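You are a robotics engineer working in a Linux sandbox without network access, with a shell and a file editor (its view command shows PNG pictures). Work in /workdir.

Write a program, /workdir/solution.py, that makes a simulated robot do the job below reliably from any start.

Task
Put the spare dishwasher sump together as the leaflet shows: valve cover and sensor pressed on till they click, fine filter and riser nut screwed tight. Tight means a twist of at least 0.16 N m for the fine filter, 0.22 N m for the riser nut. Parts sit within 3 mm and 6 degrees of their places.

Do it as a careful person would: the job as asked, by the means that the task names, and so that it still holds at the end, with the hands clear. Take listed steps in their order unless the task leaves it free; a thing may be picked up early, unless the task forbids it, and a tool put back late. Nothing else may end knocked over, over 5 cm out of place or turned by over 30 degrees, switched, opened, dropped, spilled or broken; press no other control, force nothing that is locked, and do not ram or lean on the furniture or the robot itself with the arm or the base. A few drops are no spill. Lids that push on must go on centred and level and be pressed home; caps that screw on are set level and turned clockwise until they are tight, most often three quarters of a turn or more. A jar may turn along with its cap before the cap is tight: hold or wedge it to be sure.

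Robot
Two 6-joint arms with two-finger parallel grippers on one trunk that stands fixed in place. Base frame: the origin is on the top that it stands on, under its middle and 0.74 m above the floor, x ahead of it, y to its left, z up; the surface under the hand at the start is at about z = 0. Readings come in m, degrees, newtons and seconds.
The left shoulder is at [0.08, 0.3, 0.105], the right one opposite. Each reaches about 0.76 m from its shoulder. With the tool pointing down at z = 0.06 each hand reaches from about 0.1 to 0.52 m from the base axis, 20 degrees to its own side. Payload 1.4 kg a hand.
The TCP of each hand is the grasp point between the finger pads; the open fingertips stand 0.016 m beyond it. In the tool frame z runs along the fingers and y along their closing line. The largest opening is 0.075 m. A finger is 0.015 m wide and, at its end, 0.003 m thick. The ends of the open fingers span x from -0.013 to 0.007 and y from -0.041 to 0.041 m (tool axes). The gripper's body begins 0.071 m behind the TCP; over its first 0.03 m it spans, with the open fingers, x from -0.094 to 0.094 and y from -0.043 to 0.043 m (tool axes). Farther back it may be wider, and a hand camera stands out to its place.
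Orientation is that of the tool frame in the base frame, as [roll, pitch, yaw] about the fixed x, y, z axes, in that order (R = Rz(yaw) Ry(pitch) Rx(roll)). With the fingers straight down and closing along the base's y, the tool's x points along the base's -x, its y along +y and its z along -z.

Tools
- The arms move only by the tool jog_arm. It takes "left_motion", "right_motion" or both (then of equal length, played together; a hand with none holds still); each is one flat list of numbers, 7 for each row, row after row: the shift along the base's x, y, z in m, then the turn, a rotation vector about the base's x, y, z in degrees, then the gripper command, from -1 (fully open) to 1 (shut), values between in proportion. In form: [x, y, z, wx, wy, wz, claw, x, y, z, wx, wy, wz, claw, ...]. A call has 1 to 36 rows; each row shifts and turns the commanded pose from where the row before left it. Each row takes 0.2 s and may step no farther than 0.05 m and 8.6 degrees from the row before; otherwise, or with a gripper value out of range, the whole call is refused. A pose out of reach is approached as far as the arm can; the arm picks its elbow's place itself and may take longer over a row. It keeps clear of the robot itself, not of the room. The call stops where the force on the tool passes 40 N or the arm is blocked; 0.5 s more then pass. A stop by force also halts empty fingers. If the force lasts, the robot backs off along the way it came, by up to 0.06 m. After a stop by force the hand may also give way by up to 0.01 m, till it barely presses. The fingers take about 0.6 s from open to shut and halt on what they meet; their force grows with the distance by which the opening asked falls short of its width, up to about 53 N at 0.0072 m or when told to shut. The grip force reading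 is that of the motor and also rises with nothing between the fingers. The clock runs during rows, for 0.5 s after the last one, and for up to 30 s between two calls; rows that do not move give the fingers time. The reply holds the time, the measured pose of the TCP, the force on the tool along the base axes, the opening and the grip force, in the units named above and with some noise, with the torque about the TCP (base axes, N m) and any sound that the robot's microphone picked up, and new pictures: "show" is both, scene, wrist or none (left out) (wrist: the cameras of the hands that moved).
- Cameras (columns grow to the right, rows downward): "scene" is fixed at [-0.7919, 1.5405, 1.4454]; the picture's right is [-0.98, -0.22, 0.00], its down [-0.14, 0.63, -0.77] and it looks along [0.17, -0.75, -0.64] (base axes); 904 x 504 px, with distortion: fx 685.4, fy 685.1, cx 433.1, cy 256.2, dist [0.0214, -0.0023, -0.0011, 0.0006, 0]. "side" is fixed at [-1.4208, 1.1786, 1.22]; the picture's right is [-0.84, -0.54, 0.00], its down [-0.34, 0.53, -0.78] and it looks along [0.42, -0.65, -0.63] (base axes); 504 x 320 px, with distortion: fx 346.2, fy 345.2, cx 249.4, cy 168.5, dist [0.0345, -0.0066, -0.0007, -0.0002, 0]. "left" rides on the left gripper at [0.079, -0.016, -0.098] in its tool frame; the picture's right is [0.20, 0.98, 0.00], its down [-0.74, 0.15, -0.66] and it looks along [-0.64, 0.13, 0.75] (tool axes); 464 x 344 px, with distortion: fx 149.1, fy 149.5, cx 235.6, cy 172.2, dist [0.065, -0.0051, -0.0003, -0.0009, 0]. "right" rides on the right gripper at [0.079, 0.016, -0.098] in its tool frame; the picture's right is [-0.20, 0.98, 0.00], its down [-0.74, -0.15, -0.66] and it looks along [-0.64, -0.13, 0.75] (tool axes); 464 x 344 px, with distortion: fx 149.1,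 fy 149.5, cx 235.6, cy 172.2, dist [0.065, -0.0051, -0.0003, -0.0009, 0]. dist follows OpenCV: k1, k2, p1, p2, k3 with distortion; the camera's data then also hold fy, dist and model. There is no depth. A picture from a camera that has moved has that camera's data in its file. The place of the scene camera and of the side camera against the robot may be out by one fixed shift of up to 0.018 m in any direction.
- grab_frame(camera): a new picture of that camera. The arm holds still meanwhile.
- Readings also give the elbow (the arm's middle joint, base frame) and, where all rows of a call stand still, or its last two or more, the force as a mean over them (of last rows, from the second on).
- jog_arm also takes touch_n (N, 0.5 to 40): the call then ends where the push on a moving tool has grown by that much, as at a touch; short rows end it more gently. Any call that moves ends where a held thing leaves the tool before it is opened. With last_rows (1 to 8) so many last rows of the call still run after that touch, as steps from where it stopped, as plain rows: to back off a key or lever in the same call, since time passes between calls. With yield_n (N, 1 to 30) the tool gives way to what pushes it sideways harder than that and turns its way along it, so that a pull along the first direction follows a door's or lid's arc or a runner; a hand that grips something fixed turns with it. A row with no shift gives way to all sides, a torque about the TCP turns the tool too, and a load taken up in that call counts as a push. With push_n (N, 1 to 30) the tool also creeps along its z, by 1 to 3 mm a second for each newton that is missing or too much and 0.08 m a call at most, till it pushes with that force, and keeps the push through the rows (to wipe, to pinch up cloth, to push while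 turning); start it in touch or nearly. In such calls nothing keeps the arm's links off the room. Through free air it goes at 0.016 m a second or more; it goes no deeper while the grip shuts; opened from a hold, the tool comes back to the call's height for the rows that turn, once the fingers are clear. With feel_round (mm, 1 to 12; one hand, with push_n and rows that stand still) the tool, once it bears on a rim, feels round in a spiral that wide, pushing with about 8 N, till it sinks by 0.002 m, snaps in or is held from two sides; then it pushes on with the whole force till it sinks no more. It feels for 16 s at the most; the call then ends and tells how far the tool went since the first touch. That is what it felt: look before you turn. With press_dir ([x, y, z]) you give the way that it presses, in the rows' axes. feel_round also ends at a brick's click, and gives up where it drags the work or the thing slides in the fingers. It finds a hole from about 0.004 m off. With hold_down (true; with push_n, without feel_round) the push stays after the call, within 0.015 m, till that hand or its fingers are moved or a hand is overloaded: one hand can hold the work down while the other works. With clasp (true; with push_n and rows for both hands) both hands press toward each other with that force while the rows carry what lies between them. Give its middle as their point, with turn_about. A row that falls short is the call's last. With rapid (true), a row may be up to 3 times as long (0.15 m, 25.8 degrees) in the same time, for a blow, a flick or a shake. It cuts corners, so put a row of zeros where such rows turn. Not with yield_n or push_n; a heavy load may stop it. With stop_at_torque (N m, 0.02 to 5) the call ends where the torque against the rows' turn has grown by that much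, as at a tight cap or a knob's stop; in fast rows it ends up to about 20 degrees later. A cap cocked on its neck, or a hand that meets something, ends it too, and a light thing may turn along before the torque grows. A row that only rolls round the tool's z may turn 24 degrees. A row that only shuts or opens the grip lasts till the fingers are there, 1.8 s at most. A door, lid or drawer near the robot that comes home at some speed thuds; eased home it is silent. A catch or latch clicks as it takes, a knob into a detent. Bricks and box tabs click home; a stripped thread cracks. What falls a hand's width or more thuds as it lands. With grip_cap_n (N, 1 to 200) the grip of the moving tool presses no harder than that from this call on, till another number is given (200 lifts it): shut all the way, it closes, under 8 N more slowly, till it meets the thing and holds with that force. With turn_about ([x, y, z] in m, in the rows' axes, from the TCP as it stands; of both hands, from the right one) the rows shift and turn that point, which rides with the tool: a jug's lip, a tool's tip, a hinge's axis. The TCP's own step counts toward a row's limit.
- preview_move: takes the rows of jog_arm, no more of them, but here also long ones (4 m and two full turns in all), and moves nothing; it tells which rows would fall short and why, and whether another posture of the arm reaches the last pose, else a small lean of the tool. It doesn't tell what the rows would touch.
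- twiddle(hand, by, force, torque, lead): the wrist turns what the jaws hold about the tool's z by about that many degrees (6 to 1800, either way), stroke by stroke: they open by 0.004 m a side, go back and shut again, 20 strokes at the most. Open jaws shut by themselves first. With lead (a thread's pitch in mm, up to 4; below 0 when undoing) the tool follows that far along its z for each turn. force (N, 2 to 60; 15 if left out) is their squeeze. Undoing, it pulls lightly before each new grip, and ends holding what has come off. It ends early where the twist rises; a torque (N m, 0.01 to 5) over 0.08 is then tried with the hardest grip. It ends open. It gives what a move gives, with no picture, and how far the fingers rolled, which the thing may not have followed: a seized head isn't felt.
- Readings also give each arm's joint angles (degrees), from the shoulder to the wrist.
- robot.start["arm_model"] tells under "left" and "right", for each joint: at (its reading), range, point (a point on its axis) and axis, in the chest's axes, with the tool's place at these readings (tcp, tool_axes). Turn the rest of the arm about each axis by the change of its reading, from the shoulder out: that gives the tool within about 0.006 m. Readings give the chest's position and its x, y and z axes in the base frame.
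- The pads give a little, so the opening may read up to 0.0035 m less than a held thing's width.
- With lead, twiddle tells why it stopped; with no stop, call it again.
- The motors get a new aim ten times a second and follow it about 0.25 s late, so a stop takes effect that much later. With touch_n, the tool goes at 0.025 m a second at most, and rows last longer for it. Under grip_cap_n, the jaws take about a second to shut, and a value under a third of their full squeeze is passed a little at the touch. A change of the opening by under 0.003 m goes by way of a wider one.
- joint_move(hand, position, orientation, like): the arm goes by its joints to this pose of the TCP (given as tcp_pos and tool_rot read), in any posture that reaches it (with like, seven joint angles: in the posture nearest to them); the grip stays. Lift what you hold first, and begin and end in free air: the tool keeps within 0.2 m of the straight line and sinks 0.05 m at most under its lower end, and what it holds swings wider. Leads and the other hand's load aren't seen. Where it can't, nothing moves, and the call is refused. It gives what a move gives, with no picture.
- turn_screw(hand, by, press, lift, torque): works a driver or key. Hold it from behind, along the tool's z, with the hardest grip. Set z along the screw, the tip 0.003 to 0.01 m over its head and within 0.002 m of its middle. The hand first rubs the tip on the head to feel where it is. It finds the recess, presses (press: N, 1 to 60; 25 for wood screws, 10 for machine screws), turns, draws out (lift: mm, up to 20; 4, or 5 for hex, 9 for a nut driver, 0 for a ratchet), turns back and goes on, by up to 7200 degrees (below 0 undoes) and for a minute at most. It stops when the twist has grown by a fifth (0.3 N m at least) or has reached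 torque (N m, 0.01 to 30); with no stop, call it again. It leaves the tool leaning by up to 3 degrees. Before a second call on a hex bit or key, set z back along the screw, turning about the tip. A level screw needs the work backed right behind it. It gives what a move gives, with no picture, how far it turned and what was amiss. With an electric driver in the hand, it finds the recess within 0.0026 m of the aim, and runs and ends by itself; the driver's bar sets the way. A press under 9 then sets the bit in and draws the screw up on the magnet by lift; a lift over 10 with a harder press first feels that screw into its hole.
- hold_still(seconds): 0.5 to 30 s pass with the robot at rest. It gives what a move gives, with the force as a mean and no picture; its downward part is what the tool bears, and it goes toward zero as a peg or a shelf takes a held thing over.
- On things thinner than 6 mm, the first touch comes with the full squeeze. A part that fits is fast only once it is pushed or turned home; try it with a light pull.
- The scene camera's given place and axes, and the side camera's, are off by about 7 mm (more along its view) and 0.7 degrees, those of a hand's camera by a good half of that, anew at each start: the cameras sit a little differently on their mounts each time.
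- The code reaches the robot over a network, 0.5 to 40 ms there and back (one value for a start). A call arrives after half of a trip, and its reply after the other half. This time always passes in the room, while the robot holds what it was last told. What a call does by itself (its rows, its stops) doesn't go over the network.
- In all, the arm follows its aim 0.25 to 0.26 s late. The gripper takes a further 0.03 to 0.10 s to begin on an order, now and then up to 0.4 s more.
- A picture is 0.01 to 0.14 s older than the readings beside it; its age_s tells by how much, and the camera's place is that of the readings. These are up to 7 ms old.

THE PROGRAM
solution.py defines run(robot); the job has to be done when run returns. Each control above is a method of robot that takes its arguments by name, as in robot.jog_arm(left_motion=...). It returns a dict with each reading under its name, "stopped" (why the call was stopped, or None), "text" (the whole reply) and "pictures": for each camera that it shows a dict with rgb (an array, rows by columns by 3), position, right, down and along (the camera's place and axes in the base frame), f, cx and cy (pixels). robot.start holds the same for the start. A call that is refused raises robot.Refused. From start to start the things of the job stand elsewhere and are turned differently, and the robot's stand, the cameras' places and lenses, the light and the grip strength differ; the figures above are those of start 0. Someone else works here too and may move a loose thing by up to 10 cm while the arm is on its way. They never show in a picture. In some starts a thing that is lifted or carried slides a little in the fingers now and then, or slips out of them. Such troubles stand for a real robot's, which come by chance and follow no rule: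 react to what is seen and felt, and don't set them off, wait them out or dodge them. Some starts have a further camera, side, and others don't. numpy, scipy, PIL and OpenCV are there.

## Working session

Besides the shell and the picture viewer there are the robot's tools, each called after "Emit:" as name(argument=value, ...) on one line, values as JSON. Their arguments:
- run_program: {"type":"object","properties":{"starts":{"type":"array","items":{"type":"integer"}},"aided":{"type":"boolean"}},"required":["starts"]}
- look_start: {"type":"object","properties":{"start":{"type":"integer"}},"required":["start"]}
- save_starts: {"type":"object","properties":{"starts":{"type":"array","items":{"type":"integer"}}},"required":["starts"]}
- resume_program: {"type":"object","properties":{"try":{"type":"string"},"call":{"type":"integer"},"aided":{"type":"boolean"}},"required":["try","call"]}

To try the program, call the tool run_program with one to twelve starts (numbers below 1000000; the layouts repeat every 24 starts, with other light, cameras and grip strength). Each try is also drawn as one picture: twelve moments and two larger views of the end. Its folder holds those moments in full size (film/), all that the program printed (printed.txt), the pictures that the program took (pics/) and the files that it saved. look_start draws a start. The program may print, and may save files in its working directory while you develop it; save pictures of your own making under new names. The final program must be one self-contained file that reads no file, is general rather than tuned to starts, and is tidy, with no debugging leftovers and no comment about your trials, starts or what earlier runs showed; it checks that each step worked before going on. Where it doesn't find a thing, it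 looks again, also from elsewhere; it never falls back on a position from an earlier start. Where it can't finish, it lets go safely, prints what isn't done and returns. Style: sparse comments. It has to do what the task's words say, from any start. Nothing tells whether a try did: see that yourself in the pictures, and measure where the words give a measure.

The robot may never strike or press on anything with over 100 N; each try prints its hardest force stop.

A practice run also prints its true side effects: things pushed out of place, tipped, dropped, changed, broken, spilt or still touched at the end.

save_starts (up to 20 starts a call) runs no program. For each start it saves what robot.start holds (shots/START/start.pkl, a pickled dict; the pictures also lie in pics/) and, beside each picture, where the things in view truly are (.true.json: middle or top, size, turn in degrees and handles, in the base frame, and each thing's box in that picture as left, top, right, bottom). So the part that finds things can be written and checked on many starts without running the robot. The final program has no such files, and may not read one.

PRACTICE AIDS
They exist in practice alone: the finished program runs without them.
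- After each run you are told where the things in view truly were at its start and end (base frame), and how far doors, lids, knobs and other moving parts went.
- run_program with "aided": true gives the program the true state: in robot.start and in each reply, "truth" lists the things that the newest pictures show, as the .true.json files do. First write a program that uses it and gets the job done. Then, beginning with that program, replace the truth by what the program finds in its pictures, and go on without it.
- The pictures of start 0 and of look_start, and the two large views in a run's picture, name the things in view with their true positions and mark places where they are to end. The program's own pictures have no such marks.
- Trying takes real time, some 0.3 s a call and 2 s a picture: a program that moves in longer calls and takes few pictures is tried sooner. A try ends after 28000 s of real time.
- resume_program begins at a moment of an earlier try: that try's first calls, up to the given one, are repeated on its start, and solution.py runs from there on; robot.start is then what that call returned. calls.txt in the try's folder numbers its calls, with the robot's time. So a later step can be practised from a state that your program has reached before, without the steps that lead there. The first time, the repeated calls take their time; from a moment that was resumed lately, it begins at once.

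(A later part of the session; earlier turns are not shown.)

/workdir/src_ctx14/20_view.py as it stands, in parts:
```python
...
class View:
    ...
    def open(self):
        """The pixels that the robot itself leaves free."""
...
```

```bash
cd /workdir && cat > final.py <<'E'
"""python3 final.py [out]: the program without its notes"""
import ast,sys,build
text=build.text(); lines=text.split('\n'); drop=set()
def noting(n): return isinstance(n,ast.Expr) and isinstance(n.value,ast.Call) and getattr(n.value.func,'id','')=='note'
for n in ast.walk(ast.parse(text)):
    if noting(n) or isinstance(n,ast.If) and all(map(noting,n.body)) and not n.orelse: drop|=set(range(n.lineno-1,n.end_lineno))
out='\n'.join(l for i,l in enumerate(lines) if i not in drop and l.strip()!='w = arm.width')
ast.parse(out); open(sys.argv[1] if len(sys.argv)>1 else 'solution.py','w').write(out)
print(len(out.split('\n')),'lines; longest',max(map(len,out.split('\n'))),'; over 120:',sum(len(l)>120 for l in out.split('\n')))
E
python3 final.py v/final.py; grep -n "note(\|tru(\|slid(" v/final.py; python3 -m pyflakes v/final.py 2>&1 | head; cat src/15_shapes.py src/20_view.py src/30_calibrate.py
```

```text
1805 lines; longest 145 ; over 120: 31
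908:        self.note(start)
910:    def note(self, reply):
977:                arm.note(self.reply)
python3.13: No module named pyflakes
class Solid:
    """A box, or an upright drum, between these bounds (mm) of a frame."""

    def __init__(self, xs, ys, zs, drum=False, pose=np.eye(4)):
        bounds = np.array([xs, ys, zs], float) / 1000
        self.pose, self.half, self.drum = pose @ frame(bounds.mean(1)), np.ptp(bounds, axis=1) / 2, drum

    def at(self, pose):
        moved = copy(self)
        moved.pose = pose @ self.pose
        return moved

    @property
    def top(self):
        return self.pose[2, 3] + np.abs(self.pose[2, :3]) @ self.half

    def skin(self):
        """Points along the top and bottom edges."""
        around = np.array([(np.cos(a), np.sin(a)) for a in np.arange(16) * np.pi / 8])
        if not self.drum:
            around /= np.abs(around).max(1, keepdims=True)
        return carry(self.pose, np.array([(*p, z) for p in around for z in (-1, 1)]) * self.half)

    def gap(self, P):
        x, y, z = np.moveaxis(np.abs((P - self.pose[:3, 3]) @ self.pose[:3, :3]), -1, 0)
        x, y = (np.hypot(x, y) - self.half[0],) * 2 if self.drum else (x - self.half[0], y - self.half[1])
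        z = z - self.half[2]
        outside = np.maximum(x, 0) ** 2 + np.maximum(z, 0) ** 2 + (0 if self.drum else np.maximum(y, 0) ** 2)
        return np.sqrt(outside) + np.minimum(np.maximum(np.maximum(x, y), z), 0)

    def blocks(self, P, eye, inset=0.0):
        """Whether the lines from these points to the eye pass through, deeper than the inset."""
        P, way, half = (P - self.pose[:3, 3]) @ self.pose[:3, :3], (eye - P) @ self.pose[:3, :3] + 1e-12, self.half - inset
        enter, leave = np.sort((np.array([[-half], [half]]) - P) / way, axis=0)
        if self.drum:
            a, b, c = ((u[:, :2] * v[:, :2]).sum(1, keepdims=True) for u, v in ((way, way), (P, way), (P, P)))
            root = np.sqrt(np.maximum(b * b - a * (c - half[0] ** 2), 0))
            enter[:, :2], leave[:, :2] = (-b - root) / a, (-b + root) / a
        return np.maximum(enter.max(1), 0) < np.minimum(leave.min(1), 1)


class Heap:
    """What rises to this height from the marked cells of the bench."""

    def __init__(self, marked, step, height):
        outside, inside = (cv2.distanceTransform(m.astype(np.uint8), cv2.DIST_L2, 5) for m in (~marked, marked))
        self.away, self.step, self.height = np.clip((outside - inside) * step, -1, 1), step, height

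    def gap(self, P):
        i, j = np.moveaxis(np.round((P[..., :2] - BENCH[0]) / self.step).astype(int), -1, 0)
        away = self.away[np.clip(i, 0, len(self.away) - 1), np.clip(j, 0, self.away.shape[1] - 1)]
        return np.maximum(away, P[..., 2] - self.height)

    def blocks(self, P, eye, inset=0.0):
        share = (0.55 * self.height - P[:, 2:]) / (eye[2] - P[:, 2:])
        return (share[:, 0] > 0) & (self.gap(P + share * (eye - P)) < -inset)


def drum(radius, zs, x=0, y=0):
    return Solid((x - radius, x + radius), (y - radius, y + radius), zs, True)


def fence(outer, inner, zs):
    (a, b), (c, d) = outer, inner
    return [Solid(xs, ys, zs) for xs, ys in (((c, a), (-b, b)), ((-a, -c), (-b, b)),
                                             ((-a, a), (d, b)), ((-a, a), (-b, -d)))]


def nearby(solids, point, reach):
    return [solid for solid in solids if solid.gap(point) < reach]


def gap(solids, P):
    return reduce(np.minimum, (solid.gap(P) for solid in solids), np.full(P.shape[:-1], 1.0))


def hidden(solids, P, eye, lead=0.0, inset=0.0):
    """Which points the solids hide, leaving out the first stretch of the way to the eye."""
    P = P + lead * unit(eye - P)
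    return reduce(np.logical_or, (solid.blocks(P, eye, inset) for solid in solids), np.zeros(len(P), bool))


# An edge is a row: point, direction, and the colour that grows to its left as seen (zeros for any change).
BRIGHT, ANY = np.full(3, 1 / 3), np.zeros(3)


def edges_along(corners, spacing, colour=BRIGHT):
    rows = []
    for a, b in zip(np.array(corners[:-1], float), np.array(corners[1:], float)):
        for t in np.linspace(0.12, 0.88, int(norm(b - a) / spacing) + 2):
            rows.append(np.r_[(a + t * (b - a)) / 1000, unit(b - a), colour])
    return np.array(rows)


def circle(radius, z, colour, x=0, y=0):
    n = int(18 + 1.2 * radius)
    c, s = np.cos(np.arange(n) * 2 * np.pi / n), np.sin(np.arange(n) * 2 * np.pi / n)
    return np.c_[(radius * np.c_[c, s, 0 * c] + [x, y, z]) / 1000, -s, c, 0 * c, np.tile(colour, (n, 1))]


def oblong(a, b, z, colour, x=0, y=0, spacing=12):
    turn = [(1, -1), (1, 1), (-1, 1), (-1, -1), (1, -1)]
    return edges_along([(x + i * a, y + j * b, z) for i, j in turn], spacing, colour)


class Shape:
    """What a thing fills and which edges it shows, in its own frame."""

    def __init__(self, solids, lines=()):
        self.solids = solids
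        self.lines = np.vstack([np.zeros((0, 9)), *lines])
        self.height = max(solid.top for solid in solids)
        self.radius = max(solid.half[:2].max() for solid in solids)
        self.skin = np.vstack([solid.skin() for solid in solids])

    def at(self, pose):
        return [solid.at(pose) for solid in self.solids]

    def outline(self, eye):
        return self.lines[:0]

    def edges(self, eye):
        rows = np.vstack([self.lines, self.outline(eye)])
        return rows[~hidden(self.solids, rows[:, :3], eye, 0.002, 0.0002)]


class Turned(Shape):
    """A stack of drums, each (radius, bottom, top) in mm."""

    def __init__(self, steps, colour, lines=(), extras=()):
        super().__init__([drum(r, zs) for r, *zs in steps] + list(extras), lines)
        self.steps, self.colour = np.array(steps, float), colour
        self.rims = np.vstack([circle(r, z, colour) for r, *zs in steps for z in zs])

    def outline(self, eye):
        rows = [self.rims]
        for (r, low, high), way in product(self.steps, (-1, 1)):
            a = np.arctan2(eye[1], eye[0]) + way * np.arccos(min(1, r / 1000 / norm(eye[:2])))
            rows.append(edges_along([(r * np.cos(a), r * np.sin(a), z) for z in (low, high)], 5, self.colour))
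        rows = np.vstack(rows)
        aside = 0.0004 * unit(cross(eye - rows[:, :3], rows[:, 3:6]))
        left, right = (hidden(self.solids[:len(self.steps)], rows[:, :3] + a, eye, -0.1) for a in (aside, -aside))
        side = left * 1 - right
        rows[:, 3:6] *= side[:, None]
        return rows[side != 0]


class Ball(Turned):
    def edges(self, eye):
        middle = UP * self.radius
        R = Rotation.align_vectors([unit(eye - middle)], [UP])[0].as_matrix()
        rows = circle(1000 * self.radius, 0, self.colour)
        return np.c_[middle + rows[:, :3] @ R.T, rows[:, 3:6] @ R.T, rows[:, 6:]]


WELL, RISER, SEAT, SOCKET = (0, 42), (20, -48), (-28, -12), (-30, -58)
SUMP = Shape(
    [Solid((-62, 62), (-92, 92), (0, 39.5)), *fence((62, 92), (54, 82), (0, 61.5)),
     *fence((62, 92), (58, 88), (0, 65.7)), Solid((62, 120), (-55, 65), (0, 56)), Solid((-88, -62), (-64, -36), (0, 36)),
     drum(10, (0, 81), *RISER), drum(17, (0, 52.3), *RISER), drum(11, (0, 49.3), *SEAT), drum(8.4, (0, 47.3), *SOCKET)],
    [circle(26.8, 39.7, -BRIGHT, *WELL), circle(8.9, 49.3, -BRIGHT, *SEAT), circle(11, 49.3, BRIGHT, *SEAT),
     circle(5.45, 47.3, -BRIGHT, *SOCKET), circle(8.4, 47.3, BRIGHT, *SOCKET), circle(7.3, 81.2, -BRIGHT, *RISER),
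     oblong(62, 92, 65.8, BRIGHT), oblong(58.2, 88.1, 65.8, -BRIGHT), oblong(54, 82.1, 61.6, -BRIGHT)])


TIP = 0.016
# A finger's cuts from the tip up (mm): place along the tool, its back edge, its thickness.
FINGER = np.array([(16, -6, 2.5), (8, -11, 4), (0, -17, 5.5), (-13, -29, 8), (-25, -38, 13), (-38, -48, 19),
                   (-50, -66, 25), (-58, -90, 26), (-72, -90, 26)]) / 1000


def finger_cut(cut, width, way, count=2):
    z, back, thick = cut
    return [(x, way * (width / 2 + y), z) for x in np.linspace(back, 0.006, count) for y in (0, thick)]
def camera_pose(picture):
    return frame(picture["position"], mended(np.transpose([picture[k] for k in ("right", "down", "along")])))


def tints(colours):
    """Red against green and green against blue, in each pixel."""
    return -np.diff(np.log(blur(colours, 1.0) + 4))


def colour_cast(picture):
    """The tints that this picture gives to grey things."""
    colours = np.asarray(picture["rgb"], np.float32)
    grey = (norm(tints(colours), axis=-1) < 0.28) & (np.abs(colours.mean(-1) - 130) < 85)
    return np.median(tints(colours)[grey], axis=0) if grey.mean() > 0.1 else np.zeros(2, np.float32)


class View:
    """A hand camera's picture, with the pose that it was truly taken from."""

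    def __init__(self, arm, arms, reply):
        picture = reply["pictures"][arm.side]
        self.arm, self.q, self.width = arm, arm.angles(reply), reply[arm.side + "_grip_width"]
        self.others = [(other, other.angles(reply)) for other in arms if other is not arm]
        self.colours = np.asarray(picture["rgb"], np.float32)
        self.focus = np.array([picture["f"], picture.get("fy", picture["f"])])
        self.centre = np.array([picture["cx"], picture["cy"]])
        self.dist = np.array(picture.get("dist", np.zeros(5)), float)
        self.slop = np.zeros(6)
        self.update()

    def update(self):
        self.pose = nudged(self.arm.true(self.q) @ self.arm.mount, self.slop)
        self.hand = self.pose @ inv(self.arm.mount)
        self.eye = self.pose[:3, 3]

    def local(self, P):
        return (P - self.eye) @ self.pose[:3, :3]

    def pixels(self, X):
        k1, k2, p1, p2, _ = self.dist
        depth = np.maximum(X[..., 2], 0.38 * np.hypot(X[..., 0], X[..., 1]))
        x, y = X[..., 0] / depth, X[..., 1] / depth
        r2 = x * x + y * y
        k = 1 + k1 * r2 + k2 * r2 * r2
        return np.stack([x * k + 2 * p1 * x * y + p2 * (r2 + 2 * x * x),
                         y * k + 2 * p2 * x * y + p1 * (r2 + 2 * y * y)], -1) * self.focus + self.centre

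    def project(self, P):
        return self.pixels(self.local(np.asarray(P)))

    def shows(self, P, screens=()):
        """Which of these points neither the robot nor these solids hide."""
        uv = self.project(P)
        seen = sample(self.open, uv[None], cv2.INTER_NEAREST, cv2.BORDER_CONSTANT)[0] if len(P) else np.zeros(0)
        return (seen > 0) & (self.local(P)[:, 2] > 0.02) & ~hidden(screens, P, self.eye, 0.003)

    def pixel_size(self, P):
        """How much of a level surface one pixel covers at these points."""
        X = self.local(P)
        size = X[..., 2] * norm(X, axis=-1) / np.maximum(self.eye[2] - P[..., 2], 1e-3) / self.focus[0]
        return np.where(X[..., 2] > 0.02, size, np.inf)

    @cached_property
    def open(self):
        """The pixels that the robot itself leaves free."""
        free = np.zeros(self.colours.shape[:2], np.uint8)
        free[3:-3, 3:-3] = 1
        hulls = [finger_cut(a, self.width, way) + finger_cut(b, self.width, way)
                 for a, b in zip(FINGER, FINGER[1:]) for way in (-1, 1)]
        for hull in hulls + [list(product((-0.09, 0.008), (-0.06, 0.06), (-0.063, -0.14)))]:
            cv2.fillConvexPoly(free, cv2.convexHull(self.project(carry(self.hand, hull)).round().astype(np.int32)), 0)
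        balls = [ball for arm, q in self.others for ball in zip(*arm.body(q, 0.075))]
        balls += [(foot + UP * z, 0.056) for foot in (self.arm.foot, 0 * UP, self.arm.foot * [1, -1, 1]) for z in (0.02, 0.07, 0.12)]
        for middle, radius in balls + list(zip(*self.arm.body(self.q, self.width)))[:5]:
            uv = self.local(middle + max(radius, 0.008) * SPHERE)
            uv = self.pixels(uv[uv[:, 2] > 0.01])
            if len(uv) > 2:
                cv2.fillConvexPoly(free, cv2.convexHull(uv.astype(np.int32)), 0)
        return cv2.erode(free, np.ones((3, 3), np.uint8))

    @cached_property
    def light(self):
        return np.log(self.colours.mean(-1) + 8)

    @cached_property
    def tints(self):
        return cv2.split(tints(self.colours) - self.arm.cast)

    def paint(self, hues, depths, lightest=9):
        """The pixels whose hue (degrees) and depth of colour lie in these ranges."""
        depth, hue = cv2.cartToPolar(*self.tints, angleInDegrees=True)
        return (((hue - hues[0]) % 360 <= hues[1] - hues[0]) & (depth >= depths[0]) & (depth < depths[1])
                & (self.light < lightest)).astype(np.float32)

    @cached_property
    def wood(self):
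        a, b = self.tints
        brown = (a > 0.25) & (a < 0.95) & (b > 0.12) & (b < 0.9) & (a < 2.2 * b + 0.1) & (b < 1.35 * a)
        return cv2.erode((brown & (self.light > 3.3)).astype(np.uint8), np.ones((5, 5), np.uint8))


def lattice(low, high, step, z=0.0):
    xs, ys = np.arange(low[0], high[0], step), np.arange(low[1], high[1], step)
    return np.stack(np.broadcast_arrays(xs[:, None], ys[None, :], z), -1)
def grain(view, grid, step):
    """The bench top's wood grain as this view shows it from above, and where it shows."""
    uv = view.project(grid)
    seen = sample(view.wood, uv, cv2.INTER_NEAREST, cv2.BORDER_CONSTANT) & (view.pixel_size(grid) < 0.0045)
    seen = seen.astype(np.float32)
    shade = sample(view.light, uv, cv2.INTER_CUBIC) * seen
    fine, coarse = (blur(shade, s / step) / (blur(seen, s / step) + 1e-4) for s in (0.0012, 0.005))
    return (fine - coarse) * seen, seen


def best_shift(patch, window):
    """Where the patch lies in the window, from its middle, and how firmly in each direction."""
    score = cv2.matchTemplate(window, patch, cv2.TM_CCOEFF_NORMED)
    at = np.array(np.unravel_index(score.argmax(), score.shape))
    if score.max() < 0.6 or at.min() == 0 or at.max() == len(score) - 1:
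        return None
    n = score[at[0] - 1:at[0] + 2, at[1] - 1:at[1] + 2]
    mixed = (n[0, 2] + n[2, 0] - n[2, 2] - n[0, 0]) / 4
    curve = np.array([[2 * n[1, 1] - n[2, 1] - n[0, 1], mixed], [mixed, 2 * n[1, 1] - n[1, 2] - n[1, 0]]])
    firm, ways = np.linalg.eigh(curve)
    if firm[0] < 1e-4:
        return None
    rest = np.linalg.solve(curve, [n[2, 1] - n[0, 1], n[1, 2] - n[1, 0]]) / 2
    if np.abs(rest).max() > 1.2:
        return None
    return at - len(score) // 2 + rest, (ways * np.sqrt(firm / max(1 - n[1, 1], 0.05))).T


def match_grain(views, step, half, reach):
    grid = lattice(*BENCH, step)
    h, r = int(half / step), int(np.ceil(reach / step))
    maps, whole = [], []
    for view in views:
        texture, seen = grain(view, grid, step)
        maps.append(np.pad(texture, h + r))
        whole.append(cv2.blur(seen, (2 * h + 1, 2 * h + 1))[::h, ::h] > 0.93)
    matches = []
    for i, view in enumerate(views):
        others = sorted(set(range(len(views))) - {i}, key=lambda j: -(whole[i] & whole[j]).sum())
        for j in others[:4] + others[4:30:3]:
            cells = np.argwhere(whole[i] & whole[j]) * h
            for a, b in cells[::len(cells) // 40 + 1]:
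                found = best_shift(maps[i][a + r:a + r + 2 * h + 1, b + r:b + r + 2 * h + 1],
                                   maps[j][a:a + 2 * (h + r) + 1, b:b + 2 * (h + r) + 1])
                if found:
                    there = grid[a, b] + np.r_[found[0] * step, 0]
                    matches.append(((i, j), (view.local(grid[a, b]), views[j].local(there)), found[1] / step))
    if len(matches) < 100:
        raise Trouble("the bench top shows too little to calibrate the arms")
    return [np.array(column) for column in zip(*matches)]


def adjust(arms, views, pairs, rays, firmness):
    """Fits the arms' errors so that all views agree on where the grain lies."""
    n, size = len(views), len(Linkage.SPREAD)
    spread = np.concatenate([Linkage.SPREAD] * len(arms) + [np.repeat([0.0004, 0.0012], 3)] * n)
    rows = np.broadcast_to(np.arange(2 * len(pairs)).reshape(-1, 1, 2, 1), (len(pairs), 2, 2, 6))
    columns = np.broadcast_to(pairs[..., None, None] * 6 + np.arange(6), rows.shape)
    heights = np.array([view.eye[2] for view in views])[pairs].mean(1)
    for tolerance in np.maximum(0.3, 18 * 0.5 ** np.arange(11)):
        poses = np.array([view.pose for view in views])[pairs]
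        ways, eyes = np.einsum("nkij,nkj->nki", poses[..., :3, :3], rays), poses[..., :3, 3]
        sight = -ways * eyes[..., 2:] / ways[..., 2:]
        # measured against the cameras' height, or shrinking the world would fit best
        firm = firmness * (heights / eyes[..., 2].mean(1))[:, None, None]
        miss = np.einsum("nij,nj->ni", firm, -np.diff(eyes + sight, axis=1)[:, 0, :2])
        onto = firm[:, None] @ (np.eye(3)[:2] - (ways[..., :2] / ways[..., 2:])[..., None] * UP)
        J = np.concatenate([onto, -onto @ skew(sight)], -1) * np.array([1, -1])[:, None, None]
        J[..., 2] -= (miss / eyes[..., 2].sum(1, keepdims=True))[:, None]
        weight = 0.6 / np.sqrt(tolerance ** 2 + (miss ** 2).sum(1))
        J = csr_matrix(((J * weight[:, None, None, None]).ravel(), (rows.ravel(), columns.ravel())),
                       (2 * len(pairs), 6 * n))
        effect = np.c_[np.zeros((6 * n, size * len(arms))), np.eye(6 * n)]
        for k, view in enumerate(views):
            first = size * arms.index(view.arm)
            effect[6 * k:6 * k + 6, first:first + size] = view.arm.sensitivity(view.q)
        state = np.concatenate([arm.errors for arm in arms] + [view.slop for view in views])
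        state -= np.linalg.solve(effect.T @ (J.T @ J).toarray() @ effect + np.diag(spread ** -2),
                                 effect.T @ (J.T @ (miss * weight[:, None]).ravel()) + state / spread ** 2)
        for k, arm in enumerate(arms):
            arm.errors = state[size * k:size * (k + 1)]
        for view, slop in zip(views, state[size * len(arms):].reshape(n, 6)):
            view.slop = slop
            view.update()
    return np.median(norm(miss, axis=1))


def calibrate(arms, views, rough):
    for stage in ((0.002, 0.024, 0.04), (0.0015, 0.018, 0.008), (0.0012, 0.016, 0.004))[0 if rough else 1:]:
        miss = adjust(arms, views, *match_grain(views, *stage))
    return miss
```

```bash
cd /workdir && awk 'length>120 && !/note\(/ {print FILENAME":"FNR": "length": "$0}' src/*.py; python3 - <<'E'
import ast,re,collections
t=open('v/final.py').read(); tree=ast.parse(t)
names=collections.Counter(re.findall(r'[A-Za-z_]\w*',t))
for n in ast.walk(tree):
    if isinstance(n,(ast.FunctionDef,ast.ClassDef)) and names[n.name]<2: print('unused',n.name)
    if isinstance(n,ast.Attribute) and isinstance(n.ctx,ast.Store) and len(re.findall(r'\.'+n.attr+r'\b',t))<2: print('attr',n.attr)
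    if isinstance(n,ast.FunctionDef):
        seg=ast.get_source_segment(t,n)
        for m in ast.walk(n):
            v=m.id if isinstance(m,ast.Name) and isinstance(m.ctx,ast.Store) else m.arg if isinstance(m,ast.arg) else None
            if v and v not in('_','self') and len(re.findall(r'\b'+v+r'\b',seg))<2: print('var',n.name,v)
for n in tree.body:
    if isinstance(n,ast.Assign):
        for m in ast.walk(n.targets[0]):
            if isinstance(m,ast.Name) and names[m.id]<2: print('const',m.id)
    if isinstance(n,ast.ImportFrom):
        for a in n.names:
            if names[a.name]<2: print('import',a.name)
E
grep -n "\.torque\b" v/final.py | head -20
```

```text
src/10_linkage.py:120: 145:         hand += [(*p, 0.006 * (cut[0] < -0.055)) for cut in FINGER for way in (-1, 1) for p in finger_cut(cut, width, way, 3 + (cut[0] < -0.01))]
src/10_linkage.py:121: 131:         hand += [(*p, 0.002) for cut in (FINGER[2:-1] + FINGER[3:]) / 2 for way in (-1, 1) for p in finger_cut(cut, width, way, 1)]
src/15_shapes.py:33: 123:         P, way, half = (P - self.pose[:3, 3]) @ self.pose[:3, :3], (eye - P) @ self.pose[:3, :3] + 1e-12, self.half - inset
src/15_shapes.py:159: 121:      *fence((62, 92), (58, 88), (0, 65.7)), Solid((62, 120), (-55, 65), (0, 56)), Solid((-88, -62), (-64, -36), (0, 36)),
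src/17_parts.py:4: 123: TRAYS = [(((58, 105), (0.13, 0.6)), Shape([Solid((-110, 110), (-100, 100), (0, 4)), *fence((110, 100), (106, 96), (0, 14)),
src/17_parts.py:6: 125:          (((-150, -105), (0.2, 0.9)), Shape([Solid((-110, 110), (-100, 100), (0, 4)), *fence((110, 100), (106, 96), (0, 16)),
src/17_parts.py:7: 121:                                               Solid((72, 78), (-75, 75), (0, 12)), Solid((-16, -10), (-75, 75), (0, 12)),
src/17_parts.py:19: 123:         self.name, self.shape, self.paint, self.squeeze, self.rests, self.folds = name, shape, paint, squeeze, rests, folds
src/17_parts.py:63: 121:                   [oblong(57, 87, 2, BRIGHT, spacing=8), circle(24.5, 2, -BRIGHT, *WELL), circle(12, 2, -BRIGHT, *RISER),
src/17_parts.py:65: 122:     nut = Turned([(17.6, 0, 1), (18.6, 1, 17), (17.6, 17, 18)], ANY, [circle(11.5, 0, BRIGHT), circle(11.5, 18, -BRIGHT)])
src/17_parts.py:68: 126:                       [oblong(3.5, 16, z, ANY, spacing=3) for z in (33.6, 50)], [Solid((-3.5, 3.5), (-16, 16), (33.5, 49.9))])
src/17_parts.py:72: 123:             Part("valve ball", Ball([(7.8, 0, 15.6)], orange), ((43, 72), (0.8, 9)), (*SEAT, 40.2), (0, 0, 7.8), 6, 16, 50,
src/17_parts.py:74: 123:             Part("water sensor", sensor, GREEN, (*SOCKET, 41.3), (0, 0, 13), 5, 16, 47.5, [47.5], 40, anyhow, clicks=True),
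src/17_parts.py:79: 124:             Part("riser nut", nut, ((0, 360), (0, 0.25), 4.6), (*RISER, 63.6), (0, 0, 10), 7, 37.4, 81, [81], rests=(0, 90),
src/20_view.py:73: 133:         balls += [(foot + UP * z, 0.056) for foot in (self.arm.foot, 0 * UP, self.arm.foot * [1, -1, 1]) for z in (0.02, 0.07, 0.12)]
src/35_fit.py:53: 124:     odds = (clear * np.log((0.64 + reach ** 2) / (0.64 + np.minimum(miss ** 2, reach ** 2)))).sum() - 0.4 * len(met) - x @ x
src/36_find.py:11: 126:         weight = sample(view.open, uv, cv2.INTER_NEAREST, cv2.BORDER_CONSTANT) / np.maximum(view.pixel_size(grid), 0.002) ** 2
src/36_find.py:54: 121:     """The spots of the grid, clear of the known things, over which the part's paint makes the best blots of its size."""
src/40_robot.py:6: 122:                      np.random.default_rng(0).normal([0, -0.2, 0.1, 0, 0, 0], [0.2, 0.2, 0.2, 0.25, 0.15, 0.7], (30, 6))])
src/40_robot.py:173: 124:             up, down = (arm.line(frame(UP * max(0, height - T[2, 3])) @ T, q) for q in (arm.q, goal) for T in [arm.true(q)])
src/40_robot.py:175: 121:             across = np.clip(direct + bulge[:, None] * bends[:, None], np.minimum(low, direct), np.maximum(high, direct))
src/40_robot.py:219: 125:                               for yaw, ahead, height in product(rad(range(0, 360, 20)), (0.05, 0.0, -0.06, -0.13), heights)])
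src/50_scene.py:83: 122:         clear = [view for view in views if norm(view.eye - part.middle) < 0.35 and view.shows(skin, screens).mean() > 0.7]
src/50_scene.py:130: 124:         screens = [*screens] + [solid for part in self.parts if part.pose is not None for solid in part.shape.at(part.pose)]
src/50_scene.py:141: 129:         fits = [fit(part.shape, frame(UP * z) @ home, views, [0.0007, 0.0007, 0.002] + [0.015 + 4 * z] * 3, (4, 2, 1.5), screens)
src/50_scene.py:175: 132:             fits += [fit(shape, pose @ frame(R=rot(lean)), near, [0.01, 0.01, 0.01, 0.2, 0.2, 0.06], (10, 7, 5, 3, 2, 1.5), screens)
src/60_handling.py:33: 121:             ways += [Way(cost[i, j], arm, holds[j], hands[i, j], q[i, j], opening) for j, i in enumerate(cost.argmin(0))]
src/60_handling.py:161: 122:         fits = [fit(part.shape, frame(-UP * slide) @ arm.pose @ arm.held, views, [0.0015, 0.001, 0.001, 0.04, 0.06, 0.03],
src/60_handling.py:162: 128:                     (4, 2, 1.5), about=arm.pose @ frame(UP * (TIP - part.depth))) for slide in (0, -0.003, 0.003, 0.006, 0.009)]
src/60_handling.py:195: 122:             way = self.ways(part, poses, inv(arm.held)[None], HOVER, 2000 * lifts, arm.width + PLAY)[self.arms.index(arm)]
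src/60_handling.py:217: 124:             holds = inv(part.pose) @ [hand_pose(tip, yaw, pitch) @ frame(UP * (0.004 - TIP)) for pitch in rad([0, -20, 20])]
var outline eye
444:        self.draw, self.clicks, self.torque, self.thread = np.r_[draw, 0] / 1000, clicks, torque, thread
913:        self.torque = np.array(reply[self.side + "_wrist_torque"])
1682:            stop = self.jog({arm: rows}, stop_at_torque=part.torque + 0.08) or ""
1708:        return np.hypot(x, y) < 0.008 and -0.006 < rise < highest and tilt < (0.13 if part.torque else 0.6)
1712:        if part.torque:
1728:            if part.torque:
```

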